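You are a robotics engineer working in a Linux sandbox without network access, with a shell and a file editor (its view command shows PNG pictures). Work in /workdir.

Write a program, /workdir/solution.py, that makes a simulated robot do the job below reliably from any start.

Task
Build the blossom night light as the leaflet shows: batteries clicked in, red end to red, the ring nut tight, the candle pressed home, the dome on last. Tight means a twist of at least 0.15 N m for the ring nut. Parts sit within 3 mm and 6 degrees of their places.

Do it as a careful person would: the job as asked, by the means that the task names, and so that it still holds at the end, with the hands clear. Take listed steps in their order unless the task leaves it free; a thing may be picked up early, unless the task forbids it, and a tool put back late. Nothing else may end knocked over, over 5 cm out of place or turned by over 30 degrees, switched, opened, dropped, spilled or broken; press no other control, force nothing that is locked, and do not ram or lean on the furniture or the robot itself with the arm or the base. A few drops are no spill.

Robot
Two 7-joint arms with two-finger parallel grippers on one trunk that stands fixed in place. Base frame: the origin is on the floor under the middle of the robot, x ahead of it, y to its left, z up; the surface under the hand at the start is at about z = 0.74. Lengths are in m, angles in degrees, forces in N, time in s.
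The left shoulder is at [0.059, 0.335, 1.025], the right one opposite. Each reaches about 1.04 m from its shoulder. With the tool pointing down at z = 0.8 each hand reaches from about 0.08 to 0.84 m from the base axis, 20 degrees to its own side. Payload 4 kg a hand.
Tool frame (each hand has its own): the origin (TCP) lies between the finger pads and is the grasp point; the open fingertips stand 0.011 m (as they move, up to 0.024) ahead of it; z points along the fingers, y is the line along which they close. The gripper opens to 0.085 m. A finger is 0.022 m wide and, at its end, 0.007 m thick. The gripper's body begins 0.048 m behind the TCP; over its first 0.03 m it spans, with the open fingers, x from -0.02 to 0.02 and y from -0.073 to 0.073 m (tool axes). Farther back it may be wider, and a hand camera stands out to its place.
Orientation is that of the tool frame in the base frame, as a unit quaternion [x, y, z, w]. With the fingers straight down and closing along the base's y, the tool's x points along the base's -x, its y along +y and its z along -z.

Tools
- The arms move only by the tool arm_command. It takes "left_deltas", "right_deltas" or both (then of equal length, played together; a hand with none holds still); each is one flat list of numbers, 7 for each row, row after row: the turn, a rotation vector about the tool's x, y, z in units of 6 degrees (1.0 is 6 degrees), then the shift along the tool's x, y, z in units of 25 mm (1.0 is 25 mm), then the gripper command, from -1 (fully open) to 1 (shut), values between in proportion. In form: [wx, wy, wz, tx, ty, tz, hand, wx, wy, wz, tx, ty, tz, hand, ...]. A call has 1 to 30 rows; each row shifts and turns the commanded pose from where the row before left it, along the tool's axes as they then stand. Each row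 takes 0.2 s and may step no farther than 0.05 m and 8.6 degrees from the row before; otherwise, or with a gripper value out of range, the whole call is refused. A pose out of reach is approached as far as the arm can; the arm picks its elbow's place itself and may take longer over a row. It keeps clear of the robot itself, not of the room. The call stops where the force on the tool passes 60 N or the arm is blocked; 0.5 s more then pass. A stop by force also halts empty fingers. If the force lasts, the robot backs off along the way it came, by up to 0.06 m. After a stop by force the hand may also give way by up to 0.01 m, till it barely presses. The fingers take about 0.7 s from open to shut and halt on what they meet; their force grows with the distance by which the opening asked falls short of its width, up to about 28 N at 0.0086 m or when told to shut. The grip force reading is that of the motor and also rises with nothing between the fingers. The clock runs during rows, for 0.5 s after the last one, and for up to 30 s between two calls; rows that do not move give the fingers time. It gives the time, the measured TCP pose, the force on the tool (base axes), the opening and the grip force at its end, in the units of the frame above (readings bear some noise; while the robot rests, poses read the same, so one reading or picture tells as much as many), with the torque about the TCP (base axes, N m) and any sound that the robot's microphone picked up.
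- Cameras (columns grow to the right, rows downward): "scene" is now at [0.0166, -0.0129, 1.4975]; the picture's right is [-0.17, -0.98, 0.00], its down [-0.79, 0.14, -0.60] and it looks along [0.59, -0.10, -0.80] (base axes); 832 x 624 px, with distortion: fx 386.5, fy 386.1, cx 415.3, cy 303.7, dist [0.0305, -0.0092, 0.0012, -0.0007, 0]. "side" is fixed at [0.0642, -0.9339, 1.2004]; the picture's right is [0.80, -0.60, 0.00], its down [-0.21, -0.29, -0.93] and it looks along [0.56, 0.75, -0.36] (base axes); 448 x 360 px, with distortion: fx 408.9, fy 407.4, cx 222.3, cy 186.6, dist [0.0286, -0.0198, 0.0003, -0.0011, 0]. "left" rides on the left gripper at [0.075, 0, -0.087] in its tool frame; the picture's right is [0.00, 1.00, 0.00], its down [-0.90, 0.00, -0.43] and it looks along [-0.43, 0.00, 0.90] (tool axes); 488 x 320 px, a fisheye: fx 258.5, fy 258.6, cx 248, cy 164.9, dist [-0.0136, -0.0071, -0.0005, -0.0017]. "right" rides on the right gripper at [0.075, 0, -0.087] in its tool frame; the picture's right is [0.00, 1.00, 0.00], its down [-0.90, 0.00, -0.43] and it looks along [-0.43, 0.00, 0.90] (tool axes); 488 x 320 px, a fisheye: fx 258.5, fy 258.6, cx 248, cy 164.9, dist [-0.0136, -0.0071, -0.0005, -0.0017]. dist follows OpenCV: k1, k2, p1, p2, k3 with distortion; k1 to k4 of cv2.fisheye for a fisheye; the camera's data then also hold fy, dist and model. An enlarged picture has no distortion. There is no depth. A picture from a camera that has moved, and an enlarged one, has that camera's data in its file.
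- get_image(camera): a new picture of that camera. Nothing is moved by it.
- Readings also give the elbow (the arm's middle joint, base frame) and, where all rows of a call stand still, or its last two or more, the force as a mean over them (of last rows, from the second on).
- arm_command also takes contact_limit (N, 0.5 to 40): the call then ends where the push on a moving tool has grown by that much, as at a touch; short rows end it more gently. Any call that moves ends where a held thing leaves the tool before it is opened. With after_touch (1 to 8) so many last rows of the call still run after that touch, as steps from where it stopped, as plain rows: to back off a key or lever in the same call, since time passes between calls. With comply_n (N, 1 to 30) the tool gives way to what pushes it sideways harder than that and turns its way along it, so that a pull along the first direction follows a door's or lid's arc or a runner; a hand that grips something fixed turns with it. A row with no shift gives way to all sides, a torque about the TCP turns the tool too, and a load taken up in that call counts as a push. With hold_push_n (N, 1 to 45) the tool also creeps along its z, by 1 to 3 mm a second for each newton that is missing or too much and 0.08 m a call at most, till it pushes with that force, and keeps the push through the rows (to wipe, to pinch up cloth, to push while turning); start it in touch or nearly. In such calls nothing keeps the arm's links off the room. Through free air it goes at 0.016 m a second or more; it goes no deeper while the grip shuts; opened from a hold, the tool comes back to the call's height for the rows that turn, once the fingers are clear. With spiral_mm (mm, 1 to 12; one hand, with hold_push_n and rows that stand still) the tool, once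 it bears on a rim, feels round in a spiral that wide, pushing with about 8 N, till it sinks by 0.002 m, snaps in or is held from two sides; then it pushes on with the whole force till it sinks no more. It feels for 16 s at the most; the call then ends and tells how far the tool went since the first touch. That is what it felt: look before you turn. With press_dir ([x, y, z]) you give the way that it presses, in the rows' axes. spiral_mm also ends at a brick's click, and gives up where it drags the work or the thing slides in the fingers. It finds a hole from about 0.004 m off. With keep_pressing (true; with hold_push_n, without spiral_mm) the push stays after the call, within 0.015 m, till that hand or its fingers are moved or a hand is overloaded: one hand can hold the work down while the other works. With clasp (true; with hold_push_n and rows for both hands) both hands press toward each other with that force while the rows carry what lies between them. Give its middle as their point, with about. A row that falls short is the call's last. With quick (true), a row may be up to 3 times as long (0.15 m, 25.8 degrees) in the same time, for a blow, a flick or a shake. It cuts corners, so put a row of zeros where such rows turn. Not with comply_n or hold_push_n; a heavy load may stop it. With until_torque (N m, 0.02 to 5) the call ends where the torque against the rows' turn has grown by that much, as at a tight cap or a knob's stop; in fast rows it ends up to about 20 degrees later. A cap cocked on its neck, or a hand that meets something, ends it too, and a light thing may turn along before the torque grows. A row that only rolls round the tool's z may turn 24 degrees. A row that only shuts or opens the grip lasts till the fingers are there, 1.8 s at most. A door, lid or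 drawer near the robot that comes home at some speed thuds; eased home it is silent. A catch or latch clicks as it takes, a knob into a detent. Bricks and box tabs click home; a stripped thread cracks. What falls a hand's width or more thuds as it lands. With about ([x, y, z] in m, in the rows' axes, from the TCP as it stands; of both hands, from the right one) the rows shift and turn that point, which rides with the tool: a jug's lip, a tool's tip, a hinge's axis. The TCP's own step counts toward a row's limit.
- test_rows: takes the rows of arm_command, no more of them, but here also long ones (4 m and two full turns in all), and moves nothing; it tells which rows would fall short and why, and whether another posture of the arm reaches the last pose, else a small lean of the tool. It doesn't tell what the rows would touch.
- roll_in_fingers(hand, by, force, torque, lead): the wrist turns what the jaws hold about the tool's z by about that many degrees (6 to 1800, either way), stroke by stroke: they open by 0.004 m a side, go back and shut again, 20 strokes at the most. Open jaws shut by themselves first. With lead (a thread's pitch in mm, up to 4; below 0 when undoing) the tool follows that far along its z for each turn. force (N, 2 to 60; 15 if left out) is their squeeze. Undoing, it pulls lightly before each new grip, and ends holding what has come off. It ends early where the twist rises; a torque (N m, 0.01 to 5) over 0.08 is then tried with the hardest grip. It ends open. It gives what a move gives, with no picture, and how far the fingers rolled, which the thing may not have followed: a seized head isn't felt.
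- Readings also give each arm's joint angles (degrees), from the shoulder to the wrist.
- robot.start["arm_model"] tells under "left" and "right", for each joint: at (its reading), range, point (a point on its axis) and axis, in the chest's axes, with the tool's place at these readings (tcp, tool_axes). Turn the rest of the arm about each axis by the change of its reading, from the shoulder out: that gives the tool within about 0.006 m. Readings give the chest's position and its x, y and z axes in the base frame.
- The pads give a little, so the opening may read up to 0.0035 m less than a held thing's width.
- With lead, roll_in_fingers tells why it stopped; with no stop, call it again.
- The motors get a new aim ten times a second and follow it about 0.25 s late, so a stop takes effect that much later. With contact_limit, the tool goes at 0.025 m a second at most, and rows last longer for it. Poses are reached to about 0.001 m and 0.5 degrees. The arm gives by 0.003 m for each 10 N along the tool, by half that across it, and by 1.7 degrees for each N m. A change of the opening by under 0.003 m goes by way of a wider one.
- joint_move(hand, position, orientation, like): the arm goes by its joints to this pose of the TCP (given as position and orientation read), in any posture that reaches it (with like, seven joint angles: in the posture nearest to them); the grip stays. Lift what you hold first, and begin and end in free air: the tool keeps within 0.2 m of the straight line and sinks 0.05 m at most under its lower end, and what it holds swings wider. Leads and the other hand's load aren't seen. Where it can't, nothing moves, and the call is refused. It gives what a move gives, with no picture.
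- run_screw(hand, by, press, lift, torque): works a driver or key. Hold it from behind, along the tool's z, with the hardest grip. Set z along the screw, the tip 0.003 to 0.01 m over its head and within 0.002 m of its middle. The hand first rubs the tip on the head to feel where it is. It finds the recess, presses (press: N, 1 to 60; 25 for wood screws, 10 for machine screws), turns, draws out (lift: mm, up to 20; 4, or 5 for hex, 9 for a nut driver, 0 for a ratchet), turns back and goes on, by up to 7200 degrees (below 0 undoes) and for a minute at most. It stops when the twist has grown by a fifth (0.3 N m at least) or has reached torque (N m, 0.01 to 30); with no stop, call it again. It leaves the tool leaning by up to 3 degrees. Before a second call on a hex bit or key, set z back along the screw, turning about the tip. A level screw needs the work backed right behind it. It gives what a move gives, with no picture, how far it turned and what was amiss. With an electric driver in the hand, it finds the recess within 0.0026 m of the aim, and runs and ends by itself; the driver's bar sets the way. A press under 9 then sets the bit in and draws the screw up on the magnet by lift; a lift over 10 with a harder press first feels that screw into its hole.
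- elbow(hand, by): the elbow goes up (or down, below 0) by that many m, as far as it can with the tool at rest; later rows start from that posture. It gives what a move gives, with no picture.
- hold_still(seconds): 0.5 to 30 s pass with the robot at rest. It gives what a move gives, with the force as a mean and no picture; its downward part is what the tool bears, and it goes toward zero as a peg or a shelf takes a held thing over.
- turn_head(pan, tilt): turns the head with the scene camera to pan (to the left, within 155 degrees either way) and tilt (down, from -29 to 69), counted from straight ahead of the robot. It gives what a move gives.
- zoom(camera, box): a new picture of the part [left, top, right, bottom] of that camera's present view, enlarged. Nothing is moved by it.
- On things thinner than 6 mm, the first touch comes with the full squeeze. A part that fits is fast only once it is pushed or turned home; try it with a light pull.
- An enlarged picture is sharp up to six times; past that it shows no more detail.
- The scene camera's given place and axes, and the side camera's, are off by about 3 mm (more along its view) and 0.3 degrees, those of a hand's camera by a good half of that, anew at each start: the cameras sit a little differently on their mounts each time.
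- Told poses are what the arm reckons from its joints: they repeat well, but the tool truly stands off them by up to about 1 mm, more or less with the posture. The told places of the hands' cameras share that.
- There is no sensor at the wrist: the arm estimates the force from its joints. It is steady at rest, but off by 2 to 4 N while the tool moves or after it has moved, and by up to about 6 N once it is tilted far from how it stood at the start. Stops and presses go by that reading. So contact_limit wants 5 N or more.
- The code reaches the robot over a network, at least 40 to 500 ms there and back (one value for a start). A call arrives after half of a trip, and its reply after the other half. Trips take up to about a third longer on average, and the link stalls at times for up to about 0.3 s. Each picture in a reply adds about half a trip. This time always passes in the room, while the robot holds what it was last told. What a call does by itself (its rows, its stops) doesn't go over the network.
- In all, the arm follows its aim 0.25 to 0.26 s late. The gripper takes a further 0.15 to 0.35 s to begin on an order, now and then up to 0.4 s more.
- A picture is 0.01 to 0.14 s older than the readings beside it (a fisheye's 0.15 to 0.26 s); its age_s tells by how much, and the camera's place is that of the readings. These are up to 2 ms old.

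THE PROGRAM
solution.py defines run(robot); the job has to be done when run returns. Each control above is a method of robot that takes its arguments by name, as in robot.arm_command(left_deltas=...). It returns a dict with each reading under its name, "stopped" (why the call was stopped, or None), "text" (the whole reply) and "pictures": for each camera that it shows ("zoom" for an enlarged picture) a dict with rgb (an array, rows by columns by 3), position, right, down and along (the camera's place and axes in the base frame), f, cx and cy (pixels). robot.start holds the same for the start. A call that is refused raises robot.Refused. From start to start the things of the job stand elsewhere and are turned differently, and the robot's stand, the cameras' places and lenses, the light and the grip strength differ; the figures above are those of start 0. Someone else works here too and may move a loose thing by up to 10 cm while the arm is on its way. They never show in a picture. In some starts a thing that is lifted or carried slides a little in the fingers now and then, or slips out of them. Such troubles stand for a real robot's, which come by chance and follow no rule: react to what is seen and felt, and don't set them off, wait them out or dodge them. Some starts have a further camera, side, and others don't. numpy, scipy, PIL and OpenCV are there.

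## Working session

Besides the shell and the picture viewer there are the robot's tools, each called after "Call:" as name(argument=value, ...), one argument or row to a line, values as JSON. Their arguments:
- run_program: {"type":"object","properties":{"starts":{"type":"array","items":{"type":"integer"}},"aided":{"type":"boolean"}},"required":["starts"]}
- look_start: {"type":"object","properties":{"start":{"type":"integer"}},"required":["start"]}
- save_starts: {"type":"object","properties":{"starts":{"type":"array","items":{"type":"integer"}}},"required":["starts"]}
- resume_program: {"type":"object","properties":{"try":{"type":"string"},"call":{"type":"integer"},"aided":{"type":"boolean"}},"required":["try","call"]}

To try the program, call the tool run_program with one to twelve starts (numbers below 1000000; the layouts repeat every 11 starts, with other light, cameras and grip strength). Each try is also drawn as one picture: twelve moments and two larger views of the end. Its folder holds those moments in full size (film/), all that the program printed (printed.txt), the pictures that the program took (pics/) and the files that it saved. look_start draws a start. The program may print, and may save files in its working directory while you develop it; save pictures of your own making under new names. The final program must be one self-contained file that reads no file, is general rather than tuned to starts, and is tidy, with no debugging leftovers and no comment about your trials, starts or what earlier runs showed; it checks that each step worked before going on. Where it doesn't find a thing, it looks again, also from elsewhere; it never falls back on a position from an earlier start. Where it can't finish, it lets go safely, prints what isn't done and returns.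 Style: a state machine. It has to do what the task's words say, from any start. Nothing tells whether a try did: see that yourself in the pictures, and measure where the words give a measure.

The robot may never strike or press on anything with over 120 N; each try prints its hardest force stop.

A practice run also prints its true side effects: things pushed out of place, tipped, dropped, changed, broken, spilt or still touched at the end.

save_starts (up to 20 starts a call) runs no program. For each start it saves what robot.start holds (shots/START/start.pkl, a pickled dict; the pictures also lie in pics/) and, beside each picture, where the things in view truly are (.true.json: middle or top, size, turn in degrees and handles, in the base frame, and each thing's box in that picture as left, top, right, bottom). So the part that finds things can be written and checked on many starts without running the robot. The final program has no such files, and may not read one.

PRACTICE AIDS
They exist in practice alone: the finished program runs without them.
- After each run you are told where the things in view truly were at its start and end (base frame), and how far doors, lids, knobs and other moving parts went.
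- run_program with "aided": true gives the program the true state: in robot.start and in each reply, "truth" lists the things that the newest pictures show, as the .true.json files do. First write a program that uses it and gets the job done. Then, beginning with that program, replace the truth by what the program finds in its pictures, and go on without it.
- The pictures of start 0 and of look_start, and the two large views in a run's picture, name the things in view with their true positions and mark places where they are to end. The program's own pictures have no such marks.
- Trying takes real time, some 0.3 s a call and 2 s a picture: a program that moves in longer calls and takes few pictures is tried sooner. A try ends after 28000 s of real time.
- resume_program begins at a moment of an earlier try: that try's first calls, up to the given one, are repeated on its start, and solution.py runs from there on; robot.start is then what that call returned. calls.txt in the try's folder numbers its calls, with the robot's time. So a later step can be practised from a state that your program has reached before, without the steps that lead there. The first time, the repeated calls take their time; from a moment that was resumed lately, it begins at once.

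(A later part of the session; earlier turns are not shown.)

```bash
cd /workdir && cat src/i_job.py
```

```text
# ----------------------------------------------------------------------------------------------------- the job

NUT_START, NUT_SEAT, THREAD_PITCH = 56.5 * MM, 52 * MM, 1.5 * MM
CANDLE_SEAT = 52.5 * MM
# Where a pick's tip is tried round the aim (mm): toward the hand's camera and sideways.
PROBES = ((0, 0), (2, 0), (-2, 0), (0, 2), (0, -2), (4, 0), (-4, 0))


class State(enum.Enum):
    PREPARE = 'finding the parts'
    BATTERIES = 'clicking in the batteries'
    DECK = 'setting the deck on the base'
    NUT = 'setting the ring nut on the post'
    TIGHTEN = 'tightening the ring nut'
    CANDLE = 'pressing the candle home'
    LEAVES = 'planting the leaves'
    BLOSSOMS = 'planting the blossoms'
    INSPECT = 'checking the picks'
    DOME = 'setting the dome on'
    DONE = 'done'


class Job(Bench):
    """The steps of the leaflet, one state each."""

    MAX_HITCHES = 8

    def __init__(self, robot):
        super().__init__(robot)
        self.screwed = 0.0
        self.plan = None
        self.setbacks = 0

    def run(self):
        steps = {
            State.PREPARE: self.prepare, State.BATTERIES: self.fit_battery, State.DECK: self.fit_deck,
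            State.NUT: self.fit_nut, State.TIGHTEN: self.tighten, State.CANDLE: self.fit_candle,
            State.LEAVES: self.fit_leaf, State.BLOSSOMS: self.fit_blossom, State.INSPECT: self.inspect,
            State.DOME: self.fit_dome,
        }
        state, hitches, troubled = State.PREPARE, dict.fromkeys(State, 0), False
        while state is not State.DONE and hitches[state] <= self.MAX_HITCHES:
            try:
                if troubled:
                    self.recover()
                state, troubled = steps[state](), False
            except (Hitch, self.robot.Refused) as hitch:
                print(f'While {state.value}: {hitch}')
                hitches[state] += 1
                troubled = True
        self.finish()
        states = list(State)
        undone = [left.value for left in states[states.index(state):-1]]
        print('Not done: ' + ', '.join(undone) + '.' if undone else 'The night light is built.')

    def recover(self):
        """Gets the hands clear and looks at the table again. A part that keeps failing is laid down for a new grip."""
        for arm in self.arms:
            self.withdraw(arm)
        self.survey()
        self.setbacks += 1
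        for arm in self.arms:
            if arm.held and self.setbacks > 1:
                self.lay_down(arm)
                self.survey()

    def finish(self):
        for arm in self.arms:
            try:
                self.withdraw(arm)
                if arm.held:
                    self.lay_down(arm)
                self.park(arm)
            except (Hitch, self.robot.Refused) as hitch:
                print(f'While clearing the {arm.name} hand: {hitch}')

    @staticmethod
    def withdraw(arm):
        if not arm.held and arm.asked < arm.opening - 2 * MM:
            arm.release()
        if arm.pose.p[2] < 0.93:
            with contextlib.suppress(Hitch):
                arm.lift(0.06)

    def lay_down(self, arm):
        """Sets what a hand holds on a free spot of the table."""
        part = arm.pose @ arm.held.pose
        lowest = np.vstack(pieces_of(arm.held.kind, part))[:, 2].min()
        spots = self.free_spots(0.1 if arm.held.kind in ('deck', 'dome') else 0.06) or self.free_spots(0.04)
        for spot in sorted(spots, key=lambda spot: norm(spot - vec(0.5, 0.15 * arm.side, TABLE))):
            facing = heading(spot - arm.shoulder) - heading(arm.pose.R[:, 0])
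            tool = arm.pose.turned(turn(Z, facing), part.p) + level(spot - part.p, TABLE - lowest)
            if standing_cost(arm, tool, (arm.opening + 7 * MM,), Z * 0.04, self.room()) is not None:
                self.go(arm, tool + Z * 0.04)
                self.lower(arm, tool, 0.015, past=3 * MM)
                self.let_go(arm)
                return
        raise Hitch(f'there is no room to lay the {arm.held.kind} down')

    # ---- getting a part to where it goes

    def free_spots(self, radius):
        room, disc = self.room(), lathe((2, radius / MM - 25), (2, radius / MM / 3))
        return [spot for spot in self.bare_spots(radius, 0.03) if room.clearance(spot + disc) > 25 * MM]

    def rack_stops(self, thing):
        """The free holes of the rack in which a pick can wait for a better grip or for the other hand."""
        if thing.kind not in PICKS or 'rack' not in self.boards:
            return []
        rack, shoulder = self.boards['rack'], self.nearest_arm(self.lamp.p).shoulder
        others = [other for other in self.loose if other is not thing or not thing.lying]
        return [Place('rack', Pose(hole - Z * PICK_DEPTH), True, 52, cost=8 * norm(rack(hole) - shoulder))
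                for hole in RACK_HOLES if all(norm(flat(other.middle - rack(hole))) > 0.045 for other in others)]

    def table_stops(self, thing):
        """Places on the table where a part can wait, the most promising first."""
        if not thing.lying and thing.kind != 'nut':
            return []
        resting = turn(Z, heading(thing.pose.axis)) @ turn(Y, MARKS[thing.kind].lean) @ Z
        rotation = turn(Z, -heading(resting)) @ swing(thing.pose.axis, resting) @ thing.pose.R
        corners = np.vstack(pieces_of(thing.kind, Pose(np.zeros(3), rotation)))
        centred = Pose(-level((corners.min(0) + corners.max(0)) / 2, corners[:, 2].min()), rotation)
        chosen = []
        for spot in sorted(self.free_spots(0.065) or self.free_spots(0.045), key=lambda spot: norm(spot - X * 0.45)):
            if len(chosen) < 4 and all(norm(spot - other) > 0.08 for other in chosen):
                chosen.append(spot)
        return [Place('room', upright(spot, yaw) @ centred, not thing.lying, 60)
                for spot in chosen for yaw in ((180, 0, 90, 270) if thing.lying else (0,))]

    def plan_for(self, thing, places, arms, stay=None):
        """The best way to get a part to one of the places, or to a stop from which it gets there more easily."""
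        room = self.room(without=thing)

        def best(part, goals, hands, near=None):
            floor = support_height(part.middle, {k: p for k, p in self.fixtures.items() if k != part.kind})
            return next(iter(plans(part, goals, hands, self.frames, room, floor, near)), None)

        def onward(stop, goals):
            return best(Thing(thing.kind, self.frames[stop.frame] @ stop.pose), goals, self.arms)

        plan = best(thing, places, arms, stay)
        if thing.kind in ('deck', 'dome') or (plan and plan.cost < 11):
            return plan
        holes = self.rack_stops(thing)
        while holes:
            plan = best(thing, places + holes, arms, stay)
            if not plan or plan.place in places or onward(plan.place, places):
                break
            holes.remove(plan.place)
            plan = None
        for stop in [] if plan and plan.cost < 24 else self.table_stops(thing):
            first = best(thing, [stop], arms, stay)
            second = first and onward(stop, places + holes)
            if second:
                return plan if plan and plan.cost < first.cost + second.cost else first
        return plan

    def bring(self, places_by_kind):
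        """Gets a part into a hand that can set it at one of the places for its kind. Returns the plan for that."""
        for _ in range(5):
            if not any(arm.held for arm in self.arms):
                self.take(places_by_kind)
            if self.plan.place.frame == 'lamp':
                return self.plan
            self.rest_at_stop(self.plan)
        raise Hitch('the part does not get to the lamp')

    def take(self, places_by_kind):
        if not any(thing.kind in places_by_kind for thing in self.loose):
            self.survey()
        if not any(thing.kind in places_by_kind for thing in self.loose):
            self.search(list(places_by_kind))
        owner = self.nearest_arm(self.lamp.p)
        for thing in sorted((t for t in self.loose if t.kind in places_by_kind),
                            key=lambda t: norm(t.middle - owner.shoulder) + t.lying * (t.kind in PICKS)):
            places = places_by_kind[thing.kind]
            plan = self.plan_for(thing, places, self.arms)
            for _ in range(2 if plan else 0):
                arm = plan.arm
                arm.asked = 0.085
                self.measure(arm, thing, plan.take + Z * 0.035 + plan.take.axis * -0.025)
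                plan = self.plan_for(thing, places, [arm], plan.take) or self.plan_for(thing, places, self.arms)
                if plan is None or plan.arm is arm:
                    break
            if plan:
                return self.grip(thing, plan)
        raise Hitch('no hand can get at the part')

    def grip(self, thing, plan):
        arm, grasp = plan.arm, plan.grasp
        arm.asked = grasp.opening
        self.go(arm, plan.take + jaws_up(plan.take) * 0.035, without=thing)
        if arm.move(plan.take, contact_limit=8) and norm(arm.pose.p - plan.take.p) > 2 * MM:
            raise Hitch(f'the hand met something on its way down to the {thing.kind}')
        arm.grip(0)
        if not -5 * MM < arm.opening - grasp.width < 3.5 * MM:
            raise Hitch(f'the fingers did not close on the {thing.kind}')
        self.loose.remove(thing)
        arm.held, self.plan, self.setbacks = grasp, plan, 0
        if thing.kind in PICKS and not thing.lying:
            grasp.pose = arm.pose.inverse() @ thing.pose
        else:
            grasp.pose = grasp.pose + (plan.take.p[2] - arm.pose.p[2]) * (Z @ arm.pose.R)
        self.watch_load(arm, 'gripped')
        arm.lift(0.045)

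    def put_pose(self, plan):
        """The tool pose that sets the part, as it now sits in the fingers, at its place."""
        frame, held = self.frames[plan.place.frame], plan.arm.held.pose
        goal, rotation = frame @ plan.place.pose, (frame @ plan.put).R
        if plan.grasp.kind == 'deck':
            rotation = goal.R @ held.R.T
        rotation = swing(rotation @ held.axis, goal.axis) @ rotation
        return Pose(goal.p - rotation @ held.p, rotation)

    def approach(self, plan, height, since='carried'):
        """Carries the part over its place and measures both there. Returns the tool pose that sets it down."""
        arm, place, large = plan.arm, plan.place, plan.grasp.kind in ('deck', 'dome')
        if large:
            self.glance_at_lamp()
        self.go(arm, self.put_pose(plan) + Z * height)
        if place.frame == 'lamp':
            self.watch_lamp(arm, 0 if large else 10)
        elif place.frame == 'rack':
            self.watch_rack(arm, self.boards['rack'](place.pose.p))
        view = self.watch_load(arm, since)
        tool = self.put_pose(plan)
        if view and plan.grasp.kind in PICKS and place.frame != 'room':
            hole = self.frames[place.frame](place.pose.p) + Z * PICK_DEPTH
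            for pixel in hole_pixels(view, [hole])[1]:
                offset = view.at_height(pixel, hole[2]) - hole
                tool += offset * (norm(offset) < 5 * MM)
        return tool

    @staticmethod
    def lower(arm, tool, clear, limit=6, past=0.0, step=0.004):
        """Comes down to a tool pose from a height over it, stopping at a touch. Returns the height that is left."""
        arm.sounds = ''
        if arm.move(tool + Z * clear, contact_limit=10) and not arm.is_at(tool + Z * clear, 2 * MM, 2):
            raise Hitch(f'the {arm.held.kind} met something on its way down')
        arm.move(tool + -Z * past, step, contact_limit=limit)
        return arm.pose.p[2] - tool.p[2]

    @staticmethod
    def press_home(arm, pushes):
        """Presses harder and harder until the part snaps in. Returns whether it did."""
        for force, spiral in pushes:
            if 'snap' not in arm.sounds:
                arm.press(force, spiral)
        return 'snap' in arm.sounds

    @staticmethod
    def let_go(arm, rise=0.05):
        part = arm.pose @ arm.held.pose
        arm.release()
        arm.lift(rise)
        return part

    def rest_at_stop(self, plan):
        if plan.place.frame == 'rack':
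            part = self.plant(plan)
        else:
            if self.lower(plan.arm, self.approach(plan, 0.03), 0.008, past=MM) > 6 * MM:
                raise Hitch('something is in the way on the table')
            part = self.let_go(plan.arm)
        self.loose.append(Thing(plan.grasp.kind, part))

    def probe(self, arm, tool):
        """Lowers a pick into its hole, trying round the aim where it meets the surface. Returns whether it is in."""
        forward = unit(flat(tool.R[:, 0]))
        for along, beside in PROBES:
            aim = tool + (forward * along + cross(Z, forward) * beside) * MM
            left = self.lower(arm, aim, PICK_DEPTH + 4 * MM, limit=5, past=2 * MM, step=1.5 * MM)
            if 2 * MM < left < 6.5 * MM:
                arm.move(aim + -Z * 2 * MM, 1.5 * MM, contact_limit=6)
            if arm.pose.p[2] - tool.p[2] < 3 * MM:
                return True
            arm.shift(Z * (tool.p[2] + PICK_DEPTH + 4 * MM - arm.pose.p[2]))
        return False

    def plant(self, plan):
        """Sticks a pick into its hole and lets go. Returns the pick's pose."""
        arm = plan.arm
        for since in ('carried', 'sighted' if arm.held.blindness else 'pushed', 'pushed'):
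            if since == 'sighted':
                self.sight_stem(arm)
            if self.probe(arm, self.approach(plan, 0.04, since)) and self.watch_load(arm, 'pushed'):
                part, goal = arm.pose @ arm.held.pose, self.frames[plan.place.frame] @ plan.place.pose
                if part.tilt < 12 and norm(part.p - goal.p) < 7 * MM:
                    self.let_go(arm)
                    return goal.turned(turn(Z, part.yaw - goal.yaw))
            arm.lift(0.025)
        raise Hitch(f'the {plan.grasp.kind} pick does not find its hole')

    def sits(self, view, thing, within=4 * MM):
        """Whether a picture shows a fitted part in its place."""
        pose = self.lamp @ thing.pose
        others = [piece for other in self.built if other.kind in PICKS + ('candle',)
                  and norm(other.pose.p - pose.p) > 5 * MM for piece in hull_of(other.kind, other.pose)]
        seen, score = fit([Match(thing.kind, view, pose, hidden=others)], pose, resting_freedoms(thing.kind, pose))
        return score > 0.35 and norm(seen.p - pose.p) < within

    # ---- the states

    def prepare(self):
        self.calibrate()
        return State.BATTERIES

    def fit_battery(self):
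        places = [Place('lamp', Pose(holder, turn(X, -90)), False, 21, slot=('battery', i))
                  for i, holder in enumerate(HOLDERS) if ('battery', i) not in self.fitted]
        if not places:
            return State.DECK
        plan = self.bring({'battery': places})
        arm = plan.arm
        for since, along in (('carried', 0), ('pushed', -MM), ('pushed', MM)):
            tool = self.approach(plan, 0.06, since) + self.lamp.R @ Y * along
            left = self.lower(arm, tool, 0.016, limit=12, past=8 * MM)
            if self.press_home(arm, ((18, 3), (24, 0)) if left < 10 * MM else ()):
                self.let_go(arm, 0.07)
                self.fitted[plan.place.slot] = Thing('battery', plan.place.pose)
                self.watch_lamp(arm)
                return State.BATTERIES
            arm.lift(0.04)
        raise Hitch('the battery does not click in')

    def fit_deck(self):
        place = Place('lamp', Pose(Z * RIM_TOP), False, 9, drop=0.05)
        plan = self.bring({'deck': [place]})
        arm = plan.arm
        tool = self.approach(plan, 0.05)
        left = self.lower(arm, tool, 0.04, past=2 * MM)
        if left > 0.025:
            arm.press(10, spiral=4)
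        for angle in (3, -6, 9, -12):
            if 2.5 * MM < arm.pose.p[2] - tool.p[2] < 0.025:
                arm.shift(Z * 5 * MM)
                arm.move(arm.pose.turned(turn(Z, angle), self.lamp.p))
                arm.shift(Z * (tool.p[2] - 2 * MM - arm.pose.p[2]), 0.004, contact_limit=6)
        if arm.pose.p[2] - tool.p[2] > 2.5 * MM:
            raise Hitch('the deck does not go down')
        self.let_go(arm, 0.08)
        self.fitted['deck'] = Thing('deck', place.pose)
        self.watch_lamp(arm)
        return State.NUT

    def fit_nut(self):
        plan = self.bring({'nut': [Place('lamp', Pose(Z * NUT_START), True, 1)]})
        arm = plan.arm
        tool = self.approach(plan, 0.04)
        if self.lower(arm, tool, 0.013, past=MM) > 4 * MM:
            arm.press(10, spiral=3)
        if arm.pose.p[2] - tool.p[2] > 4 * MM:
            raise Hitch('the ring nut does not go over the post')
        arm.release(14 * MM)
        self.fitted['nut'] = Thing('nut', Pose(Z * NUT_SEAT))
        return State.TIGHTEN

    def tighten(self):
        """Screws the nut down. It is tight when the whole lamp, pressed to the table, starts to turn with it, which
        takes about twice the twist that is asked for."""
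        arm = self.plan.arm
        width, stroke = GRIPS['nut'][1] * MM, 300
        arm.asked = width + 14 * MM
        if norm(flat(arm.pose.p - self.lamp.p)) > 0.01 or arm.pose.p[2] > TABLE + 0.1:
            self.go(arm, self.viewpoint(arm, self.lamp.p, 0.14))
        self.watch_lamp(arm)
        while self.screwed < 2200:
            height = max(NUT_START - THREAD_PITCH * self.screwed / 360, NUT_SEAT) + 3 * MM + tip(width)
            arm.move(Pose(self.lamp.p + Z * height, tool_rotation(heading(arm.pose.R[:, 0]))))
            arm.command(arm.rolling(arm.pose, -30 * round((arm.roll + stroke / 2) / 30)) or [arm.pose])
            arm.grip(0)
            if abs(arm.opening - width) > 3 * MM:
                raise Hitch('the fingers did not close on the ring nut')
            arm.shift(-Z * 1.5 * MM)
            yaw, turned = self.lamp.yaw, 0
            while turned < stroke:
                step = min(stroke - turned, max(15, 720 - self.screwed))
                arm.command(arm.rolling(arm.pose, step, advance=THREAD_PITCH * step / 360))
                turned, self.screwed = turned + step, self.screwed + step
                self.watch_lamp(arm, 20)
                if wrap(yaw - self.lamp.yaw) > 8:
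                    arm.release(14 * MM)
                    arm.lift(0.06)
                    return State.CANDLE
            arm.release(14 * MM)
        raise Hitch('the ring nut does not get tight')

    def fit_candle(self):
        place = Place('lamp', Pose(Z * CANDLE_SEAT), True, 48)
        plan = self.bring({'candle': [place]})
        arm = plan.arm
        tool = self.approach(plan, 0.04)
        self.lower(arm, tool, 0.017, past=3 * MM)
        if not self.press_home(arm, ((15, 3), (20, 0), (26, 0))):
            raise Hitch('the candle does not snap home')
        self.let_go(arm, 0.07)
        self.fitted['candle'] = Thing('candle', place.pose)
        return State.LEAVES

    def fit_pick(self, kinds):
        """Plants one more pick of these kinds. Returns False when their holes are all filled."""
        places = {}
        for i, (hole, kind) in enumerate(zip(DECK_HOLES, DECK_PATTERN)):
            if kind in kinds and ('pick', i) not in self.fitted:
                place = Place('lamp', Pose(hole + Z * (RIM_TOP - PICK_DEPTH)), True, 17, slot=('pick', i))
                places.setdefault(kind, []).append(place)
        if places:
            plan = self.bring(places)
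            pose = self.plant(plan)
            self.fitted[plan.place.slot] = thing = Thing(plan.grasp.kind, self.lamp.inverse() @ pose)
            if not self.sits(self.watch_lamp(plan.arm), thing):
                del self.fitted[plan.place.slot]
                raise Hitch(f'the {thing.kind} pick does not stand in its hole')
        return bool(places)

    def fit_leaf(self):
        return State.LEAVES if self.fit_pick(('leaf',)) else State.BLOSSOMS

    def fit_blossom(self):
        return State.BLOSSOMS if self.fit_pick(('pink', 'yellow')) else State.INSPECT

    def inspect(self):
        doubtful = [slot for slot, thing in self.fitted.items() if thing.kind in PICKS]
        if len(doubtful) < len(DECK_HOLES):
            return State.LEAVES
        arm = self.plan.arm
        arm.asked = 0.085
        for angle in (0, 100, -100):
            self.go(arm, self.viewpoint(arm, self.lamp.p, 0.2, heading(self.lamp.p - arm.shoulder) + angle))
            view = self.watch_lamp(arm)
            doubtful = [slot for slot in doubtful if not self.sits(view, self.fitted[slot])]
            if not doubtful:
                return State.DOME
        for slot in doubtful:
            del self.fitted[slot]
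        raise Hitch('not every pick stands in its hole')

    def fit_dome(self):
        place = Place('lamp', Pose(Z * RIM_TOP), True, 33, drop=0.125)
        plan = self.bring({'dome': [place]})
        tool = self.approach(plan, 0.125)
        if self.lower(plan.arm, tool, 0.1, limit=5, past=4 * MM) > 4 * MM:
            plan.arm.lift(0.125)
            raise Hitch('the dome does not go down')
        self.let_go(plan.arm, 0.06)
        self.fitted['dome'] = Thing('dome', place.pose)
        return State.DONE


def run(robot):
    Job(robot).run()
```

```bash
cd /workdir && cat src/a_geom.py src/b_shapes.py src/e_room.py
```

```text
"""Builds the blossom night light with a two-armed robot.

The head camera finds the parts, the hand cameras measure each one before it is gripped, while it is held and after
it is let go, and a small planner picks the hand, the grip and, where needed, a stop on the way. Lengths are in
metres and angles in degrees, in the robot's base frame, unless a name says otherwise.
"""
import contextlib
import enum
import functools
import itertools
from dataclasses import dataclass, field

import cv2
import numpy as np
from scipy import ndimage, optimize
from scipy.spatial.transform import Rotation

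# ---------------------------------------------------------------------------------------------------- geometry

MM = 0.001
TABLE = 0.74
X, Y, Z = np.eye(3)


def vec(*values):
    return np.array(values, float)


def norm(v):
    return float(np.dot(v, v)) ** 0.5


def cross(a, b):
    return vec(a[1] * b[2] - a[2] * b[1], a[2] * b[0] - a[0] * b[2], a[0] * b[1] - a[1] * b[0])


def unit(v):
    return np.asarray(v, float) / max(norm(v), 1e-12)


def flat(v):
    return vec(v[0], v[1], 0)


def level(v, height):
    return vec(v[0], v[1], height)


def wrap(angle, period=360):
    return (angle + period / 2) % period - period / 2


def heading(v):
    return float(np.degrees(np.arctan2(v[1], v[0])))


def toward(angle):
    return vec(np.cos(np.radians(angle)), np.sin(np.radians(angle)), 0)


def between(a, b):
    return float(np.degrees(np.arctan2(norm(cross(a, b)), np.dot(a, b))))


def turn(axis, angle):
    return cv2.Rodrigues(unit(axis) * np.radians(angle))[0]


def swing(a, b):
    """The least rotation that takes direction a to direction b."""
    axis = cross(a, b)
    return turn(axis if norm(axis) > 1e-9 else X, between(a, b))


@dataclass
class Pose:
    p: np.ndarray
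    R: np.ndarray = field(default_factory=lambda: np.eye(3))

    def __matmul__(self, other):
        return Pose(self.p + self.R @ other.p, self.R @ other.R)

    def __call__(self, points):
        return np.asarray(points, float) @ self.R.T + self.p

    def __add__(self, shift):
        return Pose(self.p + shift, self.R)

    def inverse(self):
        return Pose(-self.R.T @ self.p, self.R.T)

    def turned(self, rotation, pivot=None):
        pivot = self.p if pivot is None else pivot
        return Pose(pivot + rotation @ (self.p - pivot), rotation @ self.R)

    @property
    def axis(self):
        return self.R[:, 2]

    @property
    def yaw(self):
        return heading(self.R[:, 0])

    @property
    def tilt(self):
        return between(self.axis, Z)


def upright(position, yaw=0.0):
    return Pose(np.asarray(position, float), turn(Z, yaw))


# ------------------------------------------------------------------------------------------------------ shapes
# Each thing is drawn as coloured convex pieces in its own frame: the origin under its foot and z along its axis.
# A battery's z runs from its middle to its red end. The base's y points at its red plates.

RIM_TOP = 30 * MM
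POST_TOP = 64 * MM
DECK_TOP = 10 * MM
RACK_TOP = 18 * MM
REST_TOP = 6 * MM
PICK_DEPTH = 10 * MM
SOCKET_FLOOR = 8 * MM
KEY = vec(0, -30, 0) * MM
SWITCH = vec(0, -88, 0) * MM
HOLDERS = [vec(x, 0, 21) * MM for x in (-36, 36)]
LEAF_HOLES = [toward(a) * 54 * MM + Z * DECK_TOP for a in (0, 90, 180, 270)]
BLOSSOM_HOLES = [toward(a) * 50.5 * MM + Z * DECK_TOP for a in (45, 135, 225, 315)]
DECK_HOLES = LEAF_HOLES + BLOSSOM_HOLES
DECK_PATTERN = ['leaf'] * 4 + ['pink', 'yellow', 'pink', 'yellow']
RACK_HOLES = [vec(x, y, 0) * MM + Z * RACK_TOP for x in (-96, -32, 32, 96) for y in (-34, 34)]
HOLES = {'deck': np.array(DECK_HOLES), 'rack': np.array(RACK_HOLES)}


def lathe(*profile, at=(0, 0), sides=20):
    """Points of a round body from (height, radius) pairs in mm."""
    ring = [toward(a) for a in np.arange(sides) * 360 / sides]
    return np.array([d * r + vec(*at, h) for h, r in profile for d in ring]) * MM


def block(xs, ys, zs):
    return np.array(list(itertools.product(xs, ys, zs)), float) * MM


def tube(colour, inner, outer, low, high, sides=12):
    angles = np.arange(sides + 1) * 360 / sides
    return [(colour, np.array([toward(a) * r + Z * h for a in pair for r in (inner, outer) for h in (low, high)]) * MM)
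            for pair in zip(angles, angles[1:])]


def blade(angle, *profile):
    """Points of one leaf from (height, radius, half width) triples in mm."""
    return np.array([turn(Z, angle) @ vec(r, s * w, h) for h, r, w in profile for s in (-1, 1)]) * MM


def pits(holes):
    return [('pit', lathe((0, 2.9), sides=12) + hole) for hole in holes]


def stem(length):
    return [('green', lathe((0, 1.3), (1.5, 2.4), (length, 2.4), sides=8)),
            ('green', lathe((10.5, 5.4), (12.5, 5.4), (15, 2.4), sides=12))]


def blossom(colour):
    return stem(33) + [('green', lathe((32, 2.4), (38.5, 5.5), sides=8)),
                       (colour, lathe((40, 6), (43, 14), (45.3, 17.7), (48, 20.3))),
                       (colour, lathe((44, 10), (50.5, 14.5)))]


OUTER_LEAF = (23.2, 1.1, 1.1), (28, 4.5, 4.5), (32.5, 8, 6.7), (33.7, 11, 0), (36.3, 12, 5), (40.7, 16.5, 0)
INNER_LEAF = (23, 1, 1.5), (29.3, 2.6, 4.7), (34.4, 4.3, 6.1), (35.8, 9.4, 0), (39.6, 7.6, 4.3), (44, 10.4, 0)
DECK_MARKS = pits(DECK_HOLES) + [('gold', lathe((10, 5.5), at=(0, -30), sides=12))]
KNOB = [('walnut', lathe((131, 8), (139, 13), (150, 13), (155, 10)))]
SHAPES = {
    'pink': blossom('pink'),
    'yellow': blossom('gold'),
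    'leaf': stem(25) + [('green', blade(a, *OUTER_LEAF)) for a in (0, 120, 240)]
    + [('green', blade(a, *INNER_LEAF)) for a in (60, 180, 300)],
    'battery': [('dark', lathe((-25.3, 7.2), (8.7, 7.2), sides=12)), ('red', lathe((8.7, 7.2), (23.6, 7.2), sides=12))],
    'nut': tube('brass', 9.7, 16, 0, 11),
    'candle': [('cream', lathe((12, 10.5), (62, 10.5))), ('flame', lathe((63, 1.5), (69, 3.4), (76, 2.8), (85, 0.3)))],
    'deck': [('lime', lathe((0, 75), (10, 75), sides=48))],
    'deck marks': DECK_MARKS,
    'rack marks': pits(RACK_HOLES),
    'base': [('wood', lathe((0, 90), (30, 90), sides=48))],
    'base marks': [('red', block((x - 10, x + 10), (25.7, 28.1), (16, 26.3))) for x in (-36, 36)]
    + [('slate', block((x - 10, x + 10), (-26, 25), (14,))) for x in (-36, 36)],
    'lamp': [('wood', lathe((0, 90), (30, 90), sides=48)), ('lime', lathe((30, 75), (40, 75), sides=48))],
    'lamp marks': [(colour, points + Z * RIM_TOP) for colour, points in DECK_MARKS],
    'post': [('gold', lathe((14, 10), (64, 10))), ('gold', lathe((14, 4), (43, 4), at=(0, -30)))],
    'knob': KNOB,
    'dome': KNOB + tube('gold', 78, 81, 0, 4, sides=24),
    'rack': [('pine', block((-118, 118), (-56, 56), (0, 18)))],
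    'rest': [('pine', block((-115, 115), (-37.5, 37.5), (0, 6)))],
    'leaflet': [('paper', vec([0, 210, 5], [0, -210, 5], [185, -210, 265], [185, 210, 265]) * MM)],
}
PICKS = ('leaf', 'pink', 'yellow')


# --------------------------------------------------------------------------------------------------- clearance

FINGER_WIDTH = 22 * MM
HAND_CAMERA = vec(75, 0, -87) * MM
AMPLE = 30 * MM


def tip(opening):
    """How far the fingertips stand ahead of the tool's origin."""
    return 0.0243 - 0.0571 + np.sqrt(0.0571 ** 2 - max(0.0, opening / 2 - 0.006) ** 2)


def tool_rotation(facing, pitch=0.0):
    """Fingers down with the camera on the side of a heading; a positive pitch tips them away from that side."""
    return turn(Z, facing) @ np.diag([1.0, -1.0, -1.0]) @ turn(Y, -pitch)


def finger_sections(opening):
    """Cross-sections (half width, inner y, outer y, z) of one finger and its links from the tip back."""
    pad, end = opening / 2, tip(opening)
    knuckle = -0.063 - 0.28 * opening
    return [(0.011, pad, pad + 0.0075, end), (0.011, pad, pad + 0.013, end - 0.036),
            (0.0135, pad, pad + 0.027, end - 0.0445), (0.0135, pad, pad + 0.0315, end - 0.051),
            (0.0135, 0.02, 0.061 + 0.12 * opening, knuckle)]


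def finger_pieces(opening):
    """Convex pieces, in the tool frame, of what the hand hides from its own camera."""
    sections = [[vec(sx * half, y, z) for sx in (-1, 1) for y in (inner, outer)]
                for half, inner, outer, z in finger_sections(opening)]
    link = [vec(x, y, z) for x in (-0.02, 0.02) for y, z in (
        (opening / 2, tip(opening) - 0.04), (opening / 2 + 0.015, tip(opening) - 0.04), (0.007, -0.07), (0.02, -0.07))]
    pieces = [np.array(a + b) for a, b in zip(sections, sections[1:])] + [np.array(link)]
    return [piece * vec(1, side, 1) for piece in pieces for side in (-1, 1)]


@functools.lru_cache(maxsize=None)
def outside(opening):
    """Points on the outside of the hand and the wrist in the tool frame."""
    points = []
    sections = np.array(finger_sections(opening))
    for a, b in zip(sections, sections[1:]):
        for half, inner, outer, z in np.linspace(a, b, 5):
            points += [(x, y, z) for x in np.linspace(-half, half, 4) for y in (inner, (inner + outer) / 2, outer)]
    for y, z in np.linspace((opening / 2 + 0.008, tip(opening) - 0.04), (0.013, -0.075), 5):
        points += [(x, y + dy, z) for x in (-0.02, 0.02) for dy in (-0.006, 0.006)]
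    points = np.vstack([points, np.array(points) * vec(1, -1, 1)])
    body = lathe((-62, 20), (-78, 34), (-100, 39), (-125, 39), *[(-z, 47) for z in range(150, 380, 30)])
    boxes = [block((56, 75, 94), (-15, 0, 15), (-106, -87, -68)), block((-62, -45), (-20, 0, 20), (-150, -110)),
             block((55, 85), (-50, -17, 17, 50), (-200, -160))]
    return np.vstack([points, body, *boxes])


class Room:
    """What stands on the table, as upright rings and boxes, and how far points are from it."""

    def __init__(self, things):
        self.rings, self.boxes = [], []
        for thing in things:
            self.add(thing.kind, thing.pose)
        self.rings = np.array(self.rings).reshape(-1, 5)

    def ring(self, point, outer, top, inner=-1000):
        self.rings.append([point[0], point[1], inner * MM, outer * MM, point[2] + top * MM])

    def add(self, kind, pose):
        boxes = {'rack': ((0, 0, 18), (118, 56), 0), 'rest': ((0, 0, 6), (115, 37.5), 0),
                 'leaflet': ((95, 0, 140), (100, 215), 1.4)}
        if kind in boxes:
            middle, half, slope = boxes[kind]
            self.boxes.append((Pose(pose(vec(*middle) * MM), pose.R).inverse(), vec(*half) * MM, slope))
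        if kind == 'rest':
            self.ring(pose(X * 90 * MM), 11, 20)
            for peg in block((-35, -17, 17, 35), (-18, 18), (0,)):
                self.ring(pose(peg), 3, 10)
        elif kind == 'base':
            self.ring(pose.p, 90, 30, inner=61)
            self.ring(pose.p, 9, 64)
            self.ring(pose(KEY), 3, 43)
            self.ring(pose(SWITCH), 12, 22)
        elif kind == 'dome':
            for outer, top in ((81, 85), (72, 112), (50, 131), (14, 155)):
                self.ring(pose.p, outer, top)
        elif kind == 'deck':
            self.ring(pose.p, 75, 10)
            self.ring(pose.p, 16, 22)
        elif kind == 'nut':
            self.ring(pose.p, 16, 11)
        elif kind in BEADS:
            for height, radius in BEADS[kind]:
                self.ring(pose(Z * height * MM), radius, radius * np.sin(np.radians(pose.tilt)))

    def hand_clearance(self, tool, opening):
        """The hand's distance from the things and, but for its fingertips, from the table."""
        points = outside(round(opening, 3))
        placed = tool(points)
        return min(self.clearance(placed), placed[points[:, 2] < -0.02, 2].min() - TABLE - 5 * MM)

    def clearance(self, points):
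        """The least distance, up to AMPLE, from the points to what stands on the table; negative inside."""
        least = AMPLE
        for inverse, half, slope in self.boxes:
            x, y, z = inverse(points).T
            beside = np.maximum(np.abs(x) - half[0], np.abs(y) - half[1])
            least = min(least, gap(beside, (z - slope * x) / np.hypot(1, slope)))
        low, high = points.min(0), points.max(0)
        apart = np.maximum(low[:2] - self.rings[:, :2], self.rings[:, :2] - high[:2]).max(1) - self.rings[:, 3]
        x, y, inner, outer, top = self.rings[np.maximum(apart, low[2] - self.rings[:, 4]) < least].T
        if len(top):
            points = points[points[:, 2] < top.max() + AMPLE]
            radius = np.sqrt((points[:, :1] - x) ** 2 + (points[:, 1:2] - y) ** 2)
            least = min(least, gap(np.maximum(radius - outer, inner - radius), points[:, 2:] - top))
        return least


def gap(beside, above):
    outer = np.maximum(beside, 0) ** 2 + np.maximum(above, 0) ** 2
    return float(np.sqrt(outer.min()) + min(np.maximum(beside, above).min(), 0))


# Slender parts as (height, radius) pairs in mm along their axes.
BEADS = {
    'leaf': ((3, 4), (13, 6), (24, 6), (34, 11), (44, 15.5)),
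    'pink': ((3, 4), (13, 6), (24, 4), (36, 8), (50, 20.5)),
    'yellow': ((3, 4), (13, 6), (24, 4), (36, 8), (50, 20.5)),
    'battery': ((-19, 8), (-6, 8), (6, 8), (19, 8)),
    'candle': ((6, 6), (20, 11), (34, 11), (48, 11), (62, 11), (74, 5), (85, 5)),
}
```

```bash
cd /workdir && cat src/f_robot.py src/g_plan.py
```

```text
# -------------------------------------------------------------------------------------------- arms and cameras

class Hitch(Exception):
    """A step did not go as planned."""


class Camera:
    """One camera with its colour balance and the correction of its place on its mount."""

    def __init__(self, robot, name, picture, mount=lambda: Pose(np.zeros(3)), hides=list):
        self.robot, self.name, self.mount, self.hides = robot, name, mount, hides
        self.fisheye = picture.get('model') == 'fisheye'
        self.error = Pose(np.zeros(3))
        self.nominal = View(picture['rgb'], mount().inverse() @ self.told(picture), picture['f'],
                            [picture['cx'], picture['cy']])
        self.balance = np.ones(3, np.float32)

    @staticmethod
    def told(picture):
        axes = np.column_stack([picture[axis] for axis in ('right', 'down', 'along')])
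        return Pose(np.array(picture['position'], float), Rotation.from_matrix(axes).as_matrix())

    def balance_on(self, views, spots):
        """Takes the commonest pale tint that the views show at spots of the table for grey, from these views on."""
        samples = []
        for view in views:
            columns, rows = view.project(spots[view.shows(spots)]).astype(int).T
            samples += list(blur(view.rgb, 2)[rows, columns][~view.outline(view.hidden, 8)[rows, columns]])
        tints = np.array([sample / sample[1] for sample in samples
                          if max(0.15, 0.7 * sample.max()) < sample.min() and max(sample * self.balance) < 0.96])
        if len(tints) > 20:
            commonest = max(tints[::5], key=lambda tint: np.sum(np.abs(tints - tint).max(1) < 0.012))
            tint = tints[np.abs(tints - commonest).max(1) < 0.02].mean(0)
            self.balance *= tint
            for view in views:
                view.rgb /= tint

    def pixels(self, points):
        """About where points are in the camera's whole picture."""
        local = (self.mount() @ self.nominal.pose).inverse()(points)
        off_axis = np.maximum(np.hypot(local[..., :1], local[..., 1:2]), 1e-9)
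        angle = np.arctan2(off_axis, local[..., 2:])
        spread = angle if self.fisheye else np.tan(np.minimum(angle, 1.5))
        return self.nominal.centre + self.nominal.focal * spread * local[..., :2] / off_axis

    def look(self, point, radius):
        """An enlarged picture of the surroundings of a point."""
        width, height = self.nominal.size
        half = self.nominal.focal * np.arctan2(radius, norm(point - (self.mount() @ self.nominal.pose).p))
        half = np.minimum(vec(half * (1 if self.fisheye else width / height), half), (width / 2, height / 2))
        middle = np.clip(self.pixels(point), half, (width, height) - half)
        box = [int(edge) for edge in (*(middle - half), *(middle + half))]
        picture = self.robot.zoom(camera=self.name, box=box)['pictures']['zoom']
        rgb = np.maximum(picture['rgb'], 1).astype(np.float32) / 255 / self.balance
        view = View(rgb, self.told(picture), picture['f'], [picture['cx'], picture['cy']])
        view.mount, view.told, view.hidden = self.mount(), view.pose, self.hides()
        view.pose = self.corrected(view, self.error)
        return view

    def corrected(self, view, error):
        frame = view.mount @ self.nominal.pose
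        return frame @ error @ frame.inverse() @ view.told

    def calibrate(self, sightings, target=None):
        """Finds the mount's error from (view, points, pixels) triples. With a target, the points are in its frame
        and its place on the table is found as well and returned."""
        def unpack(values):
            error = Pose(values[:3] * 2 * MM, cv2.Rodrigues(np.radians(values[3:6] * 0.25))[0])
            place = target.turned(turn(Z, values[8])) + flat(values[6:8] * 5 * MM) if target else Pose(np.zeros(3))
            return error, place

        def misfit(values):
            error, place = unpack(values)
            errors = [values]
            for view, points, pixels in sightings:
                view.pose = self.corrected(view, error)
                scale = norm(place(points).mean(0) - view.pose.p) / view.focal / (0.3 * MM)
                errors.append((view.project(place(points)) - pixels).ravel() * scale)
            return np.concatenate(errors)

        values = optimize.least_squares(misfit, np.zeros(9), loss='soft_l1').x
        if np.median(np.abs(misfit(values)[9:])) > 4 or np.abs(values[:6]).max() > 8:
            raise Hitch(f'the pictures of the {self.name} camera do not agree')
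        self.error, place = unpack(values)
        return place


class Arm:
    """One arm: where it can go, and moving it there."""

    ROLL_LIMIT = 150
    EASY_POSTURE = (-40, 25, 0, 85, 0, 70, 0)

    def __init__(self, robot, name, readings):
        self.robot, self.name, self.readings = robot, name, readings
        self.side = 1 if name == 'left' else -1
        model = robot.start['arm_model'][name]
        joints = np.array(model['point'])
        self.shoulder = robot.start['chest position'] + joints[1] @ np.array(robot.start['chest axes'])
        self.upper, self.fore = norm(joints[3] - joints[1]), norm(joints[5] - joints[3])
        self.hand = norm(model['tcp'] - joints[5])
        self.asked = 0.085
        self.held = None
        self.sounds = ''
        picture = robot.start.get('pictures', {}).get(name) or robot.get_image(camera=name)['pictures'][name]
        self.camera = Camera(robot, name, picture, lambda: self.pose, lambda: self.fingers)

    @property
    def pose(self):
        return Pose(np.array(self.readings[self.name + '_position']),
                    Rotation.from_quat(self.readings[self.name + '_orientation']).as_matrix())

    @property
    def opening(self):
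        return self.readings[self.name + '_opening']

    @property
    def roll(self):
        return self.side * self.readings[self.name + '_joint angles'][6]

    @property
    def tangled(self):
        """Whether the upper arm has swung past the vertical, which winds up the shoulder."""
        swivel, lean = self.readings[self.name + '_joint angles'][:2]
        return abs(swivel) > 110 or lean < 0

    @property
    def fingers(self):
        return [self.pose(piece) for piece in finger_pieces(self.opening + (2 * MM if self.held else 0))]

    @property
    def load(self):
        return hull_of(self.held.kind, self.pose @ self.held.pose) if self.held else []

    def is_at(self, pose, distance, angle):
        return norm(self.pose.p - pose.p) < distance and max(map(between, self.pose.R.T, pose.R.T)) < angle

    def slack(self, pose):
        """How much farther the wrist could be from the shoulder."""
        return self.upper + self.fore - norm(pose.p - pose.axis * self.hand - self.shoulder)

    def forearm(self, pose):
        span = pose.p - pose.axis * self.hand - self.shoulder
        length = min(norm(span), self.upper + self.fore - MM)
        along = (self.upper ** 2 - self.fore ** 2 + length ** 2) / (2 * length)
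        outward = turn(span, -20 * self.side) @ unit(cross(cross(span, Z), span))
        return unit(unit(span) * (length - along) - outward * np.sqrt(max(self.upper ** 2 - along ** 2, 0)))

    def roll_at(self, pose):
        """About the angle of the last joint at a pose, counted about the tool's z."""
        return wrap(90 - heading(cross(pose.axis, self.forearm(pose)) @ pose.R))

    def comfort(self, pose):
        """A cost for standing at a pose, or None where the arm cannot."""
        slack = self.slack(pose)
        if not 6 * MM < slack < 0.45:
            return None
        forearm, roll = self.forearm(pose), abs(self.roll_at(pose))
        bent_down = cross(forearm, pose.axis) @ cross(Z, forearm) > 0
        if roll > self.ROLL_LIMIT or not bent_down or not 28 < between(forearm, pose.axis) < 110:
            return None
        return max(0, 1 - slack / 0.025) + max(0, roll - 120) / 40

    def pulled_in(self, pose):
        """The pose, drawn level toward the shoulder as far as needed to reach it."""
        for _ in range(60):
            if self.slack(pose) > 8 * MM:
                break
            pose = pose + unit(flat(self.shoulder - pose.p + pose.axis * self.hand)) * 5 * MM
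        return pose

    def command(self, poses, **options):
        """Moves the tool through poses, one row each. Returns why it stopped early, or None."""
        grip = float(np.clip(1 - 2 * self.asked / 0.085, -1, 1))
        steps = [a.inverse() @ b for a, b in zip([self.pose] + poses, poses)]
        rows = [[*np.degrees(cv2.Rodrigues(step.R)[0].ravel()) / 6, *step.p / 0.025, grip] for step in steps]
        for first in range(0, len(rows), 30):
            deltas = {self.name + '_deltas': [float(value) for row in rows[first:first + 30] for value in row]}
            reply = self.robot.arm_command(**deltas, **options)
            self.readings.update(reply)
            self.sounds += ' '.join(line for line in reply['text'].split('\n') if 'heard' in line)
            if self.held and (self.opening < self.held.width - 8 * MM or 'left the tool' in reply['text']):
                lost, self.held = self.held, None
                raise Hitch(f'the {lost.kind} left the fingers')
            if reply['stopped'] or 'out of reach' in reply['text']:
                return reply['stopped'] or 'out of reach'
        return None

    def line(self, start, end, step):
        """Rows along a straight line."""
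        spin = cv2.Rodrigues(end.R @ start.R.T)[0].ravel()
        count = max(1, int(np.ceil(max(norm(end.p - start.p) / step, np.degrees(norm(spin)) / 8))))
        return [start.turned(cv2.Rodrigues(spin * k)[0]) + (end.p - start.p) * k
                for k in np.arange(1, count + 1) / count]

    def rolling(self, start, angle, step=23.0, advance=0.0):
        """Rows that roll the tool about its own z."""
        count = int(np.ceil(abs(angle) / step))
        return [start.turned(turn(start.axis, angle * k)) + start.axis * advance * k
                for k in np.arange(1, count + 1) / max(count, 1)]

    def sweep(self, start, end, step):
        """Rows from one pose to another that roll the way round which the last joint allows."""
        def base(k):
            return start.turned(turn(cross(start.axis, end.axis) + 1e-9, k * lean)) + (end.p - start.p) * k

        lean = between(start.axis, end.axis)
        drift = np.unwrap(np.radians([self.roll_at(base(k)) for k in np.linspace(0, 1, 8)]))
        arrival = self.roll + np.degrees(drift[-1] - drift[0])
        spin = heading(end.R[:, 0] @ base(1).R)
        spin += 360 * round((self.roll_at(end) - arrival - spin) / 360)
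        count = max(1, int(np.ceil(max(norm(end.p - start.p) / step, lean / 6))))
        during = np.clip(spin, *vec(-1, 1) * count * np.sqrt(8.2 ** 2 - (lean / count) ** 2))
        before = spin - during if abs(self.roll) > abs(self.roll_at(end)) else 0
        rows = self.rolling(start, before)
        rows += [base(k).turned(turn(base(k).axis, before + during * k)) for k in np.arange(1, count + 1) / count]
        return rows + self.rolling(rows[-1], spin - during - before)

    def travel(self, target, room):
        """Goes to a pose over the top of whatever is in the way."""
        start = self.pose
        points = np.vstack([outside(round(opening, 3)) for opening in {max(self.asked, self.opening), self.opening}])
        if self.held:
            points = np.vstack([points] + pieces_of(self.held.kind, self.held.pose))
        wanted = 8 * MM + min(0.25 * norm(flat(target.p - start.p)), 17 * MM)
        for height in np.arange(max(start.p[2], target.p[2]), 1.25, 0.015):
            rise, fall = (self.pulled_in(Pose(level(pose.p, height), pose.R)) for pose in (start, target))
            route = self.sweep(rise, fall, 0.035 if self.held else 0.048)
            if all(room.clearance(pose(points)) > wanted for pose in [rise] + route):
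                break
        else:
            raise Hitch('no free way for the hand')
        rows = self.line(start, rise, 0.025) + [rise] if norm(rise.p - start.p) > 2 * MM else []
        rows += route
        if norm(fall.p - target.p) > 2 * MM:
            rows += [fall] + self.line(fall, target, 0.025)
        stopped = self.command(rows)
        if not stopped and not self.is_at(target, 2.5 * MM, 2):
            stopped = self.move(target)
        if stopped or not self.is_at(target, 4 * MM, 4):
            raise Hitch(f'the {self.name} arm did not get where it was sent ({stopped})')

    def untangle(self, target):
        self.readings.update(self.robot.joint_move(
            hand=self.name, position=target.p.tolist(), orientation=Rotation.from_matrix(target.R).as_quat().tolist(),
            like=list(self.EASY_POSTURE)))

    def move(self, target, step=0.02, **options):
        return self.command(self.line(self.pose, target, step), **options)

    def shift(self, offset, step=0.02, **options):
        return self.move(self.pose + offset, step, **options)

    def lift(self, height):
        """Goes straight up, gently at first, and inward only where the reach demands it."""
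        clear = self.pose + Z * min(height, 0.02)
        rows = self.line(self.pose, clear, 0.007)
        if height > 0.02:
            rows += self.line(clear, self.pulled_in(self.pose + Z * height), 0.02)
        if self.command(rows):
            raise Hitch(f'the {self.name} hand could not rise')

    def grip(self, opening):
        self.asked = opening
        self.command([self.pose])

    def release(self, extra=7 * MM):
        self.held = None
        self.grip(min(self.opening + extra, 0.085))

    def press(self, force, spiral=0):
        """Pushes straight down, feeling round for a hole if a spiral's width is given."""
        options = {'spiral_mm': spiral} if spiral else {}
        down = [float(value) for value in -Z @ self.pose.R]
        self.command([self.pose] * (2 if spiral else 8), hold_push_n=force, press_dir=down, **options)


# ---------------------------------------------------------------------------------------------------- planning

# Where along its axis a part is gripped, its width there, and how far the fingertips may reach past that point (mm).
GRIPS = {
    'leaf': (42, 29, (12,)), 'pink': (49, 40, (12, 6)), 'yellow': (49, 40, (12, 6)), 'candle': (52, 21, (10,)),
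    'battery': (0, 14, (4,)), 'nut': (7, 31.5, (4,)), 'deck': (17, 32, (5,)), 'dome': (145, 27, (11,)),
}
PITCHES = sorted(range(-56, 57, 8), key=abs)


@dataclass
class Grasp:
    """A part in the fingers: its pose and the gripped point in the tool frame, its width and the opening before."""
    kind: str
    pose: Pose
    point: np.ndarray
    width: float
    opening: float

    @property
    def blindness(self):
        """From 0 to 1, how much of a pick's stem its head hides from the hand's camera."""
        aside = between(HAND_CAMERA - self.pose.p, self.pose.axis)
        return float(np.clip((32 - aside) / 9, 0, 1)) * (self.kind in PICKS)


@dataclass(eq=False)
class Place:
    """Where a part may go: a pose on the lamp, on the rack or in the room, whether any turn about the vertical will
    do, how far the tool may lean there and over what height it has to come straight down."""
    frame: str
    pose: Pose
    any_turn: bool
    lean: float
    drop: float = 0.035
    cost: float = 0.0
    slot: object = None


@dataclass
class Plan:
    """Who takes a part with which tool pose, and the tool pose at its place, in that place's frame."""
    cost: float
    arm: Arm
    take: Pose
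    grasp: Grasp
    place: Place
    put: Pose


@dataclass
class Way:
    """A way to set the jaws on a part: its cost, the camera's heading, the gripped height and width, the room to spare
    (mm), the tool's roll about the part's axis, and how far the closing jaws turn the part."""
    cost: float
    facing: float
    height: float
    width: float
    spare: float = 14
    roll: float = 0
    skew: float = 0


def ways_to_grip(thing):
    height, width, _ = GRIPS[thing.kind]
    if not thing.lying:
        return [Way(0, facing, height, width) for facing in range(0, 360, 15)]
    ways = []
    for facing in (heading(thing.pose.axis), heading(-thing.pose.axis)):
        ways += [Way(0, facing, height, width)]
        ways += [Way(0.5 + (roll / 9) ** 2, facing, height, width, 8, roll) for roll in (0, 9, -9, 18, -18)]
        if thing.kind == 'battery':
            ways += [Way(1 + (skew / 25) ** 2, facing + skew, height, width, 12 + (skew / 8.5) ** 2, skew=skew)
                     for skew in (15, -15, 30, -30, 45, -45)]
            ways += [Way(3, facing + 90, 0, 50, 12)]
        elif thing.kind in PICKS:
            ways += [Way(6, facing, 12, 12, 10)]
    return ways


def grasps(thing, pitch, floor):
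    """(cost, tool pose, grasp) for each way of gripping a part with the tool at a pitch. Over a low part, a leaning
    finger grips near its lower corner so as to stay off the floor."""
    depths = GRIPS[thing.kind][2]
    for way, depth in itertools.product(ways_to_grip(thing), depths):
        point = thing.pose(Z * way.height * MM)
        gripped = thing.pose.turned(turn(Z, way.skew) if thing.lying else swing(thing.pose.axis, Z), point)
        rotation = turn(thing.pose.axis, way.roll) @ tool_rotation(way.facing, pitch)
        opening = (way.width + way.spare) * MM
        slope_x, slope_y, slope_z = np.abs(rotation[2])
        headroom = point[2] - floor - 1.5 * MM - (opening / 2 + 7.5 * MM) * slope_y
        inset = np.clip((headroom - 3 * MM * slope_z) / max(slope_x, 1e-6), 4 * MM, FINGER_WIDTH / 2)
        reach = min(depth * MM, (headroom - inset * slope_x) / slope_z)
        if reach > (5 if thing.kind in PICKS and way.height > 20 else 1.5) * MM:
            local = vec((inset - FINGER_WIDTH / 2) * np.sign(rotation[2, 0]), 0, tip(way.width * MM) - reach)
            tool = Pose(point - rotation @ local, rotation)
            grasp = Grasp(thing.kind, tool.inverse() @ gripped, local, way.width * MM, opening)
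            shallowness = (1 - reach / MM / depths[0]) * (thing.kind in PICKS)
            yield way.cost + 1.4 * shallowness + grasp.blindness, tool, grasp


def jaws_up(tool):
    """The steepest way up that keeps a part midway between the fingers."""
    return unit(Z - tool.R[:, 1] * tool.R[2, 1])


def standing_cost(arm, tool, openings, rise, room):
    """What it costs an arm to come down to a tool pose and work its fingers there, or None where it cannot."""
    if arm.slack(tool + rise) < 6 * MM:
        return None
    costs = [arm.comfort(tool), arm.comfort(tool + rise)]
    if None in costs:
        return None
    clear = min(room.hand_clearance(tool, opening) for opening in openings)
    if norm(flat(rise)) > MM:
        clear = min(clear, room.hand_clearance(tool + rise, max(openings)))
    return None if clear < MM else max(costs) + 3 * max(0, 1 - clear / 0.008) ** 2 + 0.3 * max(0, 1 - clear / 0.03)


def put_poses(place, frame, grasp):
    """Tool poses that bring a gripped part to a place."""
    goal = frame @ place.pose
    tool = goal @ grasp.pose.inverse()
    if grasp.kind == 'battery':
        local = tool.axis @ goal.R
        plumb = heading(-Z @ goal.R) - heading(local)
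        tools = [tool.turned(turn(goal.axis, plumb + roll), goal.p) for roll in (0, 6, -6, 12, -12)]
        return [tool for tool in tools if between(tool.axis, -Z) <= place.lean]
    if between(tool.axis, -Z) > place.lean:
        return []
    if not place.any_turn:
        return [tool]
    step = 7.5 if place.frame == 'lamp' and grasp.kind in PICKS else 15 if place.frame != 'room' else 30
    return [tool.turned(turn(Z, facing - heading(tool.R[:, 1])), goal.p) for facing in np.arange(0, 360, step)]


def plans(thing, places, arms, frames, room, floor, stay=None):
    """The ways to get a part to one of the places that are nearly as good as the best, best first. With stay, the
    takes near that tool pose are preferred."""
    found, cheapest = [], min(place.cost for place in places)
    for pitch, arm in itertools.product(PITCHES, arms):
        leaning = (pitch / 16) ** 2 + cheapest
        bound = min([plan.cost for plan in found], default=np.inf) + 0.5
        if leaning > bound or (not thing.lying and abs(pitch) > max(place.lean for place in places)):
            continue
        takes = []
        for cost, tool, grasp in grasps(thing, pitch, floor):
            standing = None if leaning + cost > bound else standing_cost(
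                arm, tool, (grasp.opening, grasp.width), jaws_up(tool) * 0.025, room)
            if standing is not None:
                rolling = abs(arm.roll_at(tool) - arm.roll) / (500 if stay is None else 60)
                takes.append((leaning + cost + standing + rolling + (0 if stay is None else
                              between(tool.axis, stay.axis) / 30), tool, grasp))
        tried = set()
        for (cost, tool, grasp), place in itertools.product(sorted(takes, key=lambda take: take[0]), places):
            key = (id(place), *np.round(grasp.pose.p, 3), *np.round(grasp.pose.axis, 2))
            cost += place.cost - cheapest
            if (place.any_turn and key in tried) or cost > bound:
                continue
            if place.frame != 'room' and grasp.width != GRIPS[thing.kind][1] * MM:
                continue
            tried.add(key)
            for put in put_poses(place, frames[place.frame], grasp):
                total = cost + (between(put.axis, -Z) / 16) ** 2
                standing = None if total > bound else standing_cost(
                    arm, put, (grasp.width, grasp.width + 5 * MM), Z * place.drop, room)
                if standing is not None:
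                    total += standing + abs(arm.roll_at(put) - arm.roll_at(tool)) / 500
                    found.append(Plan(total, arm, tool, grasp, place, frames[place.frame].inverse() @ put))
                    bound = min(bound, total + 0.5)
    return sorted(found, key=lambda plan: plan.cost)
```

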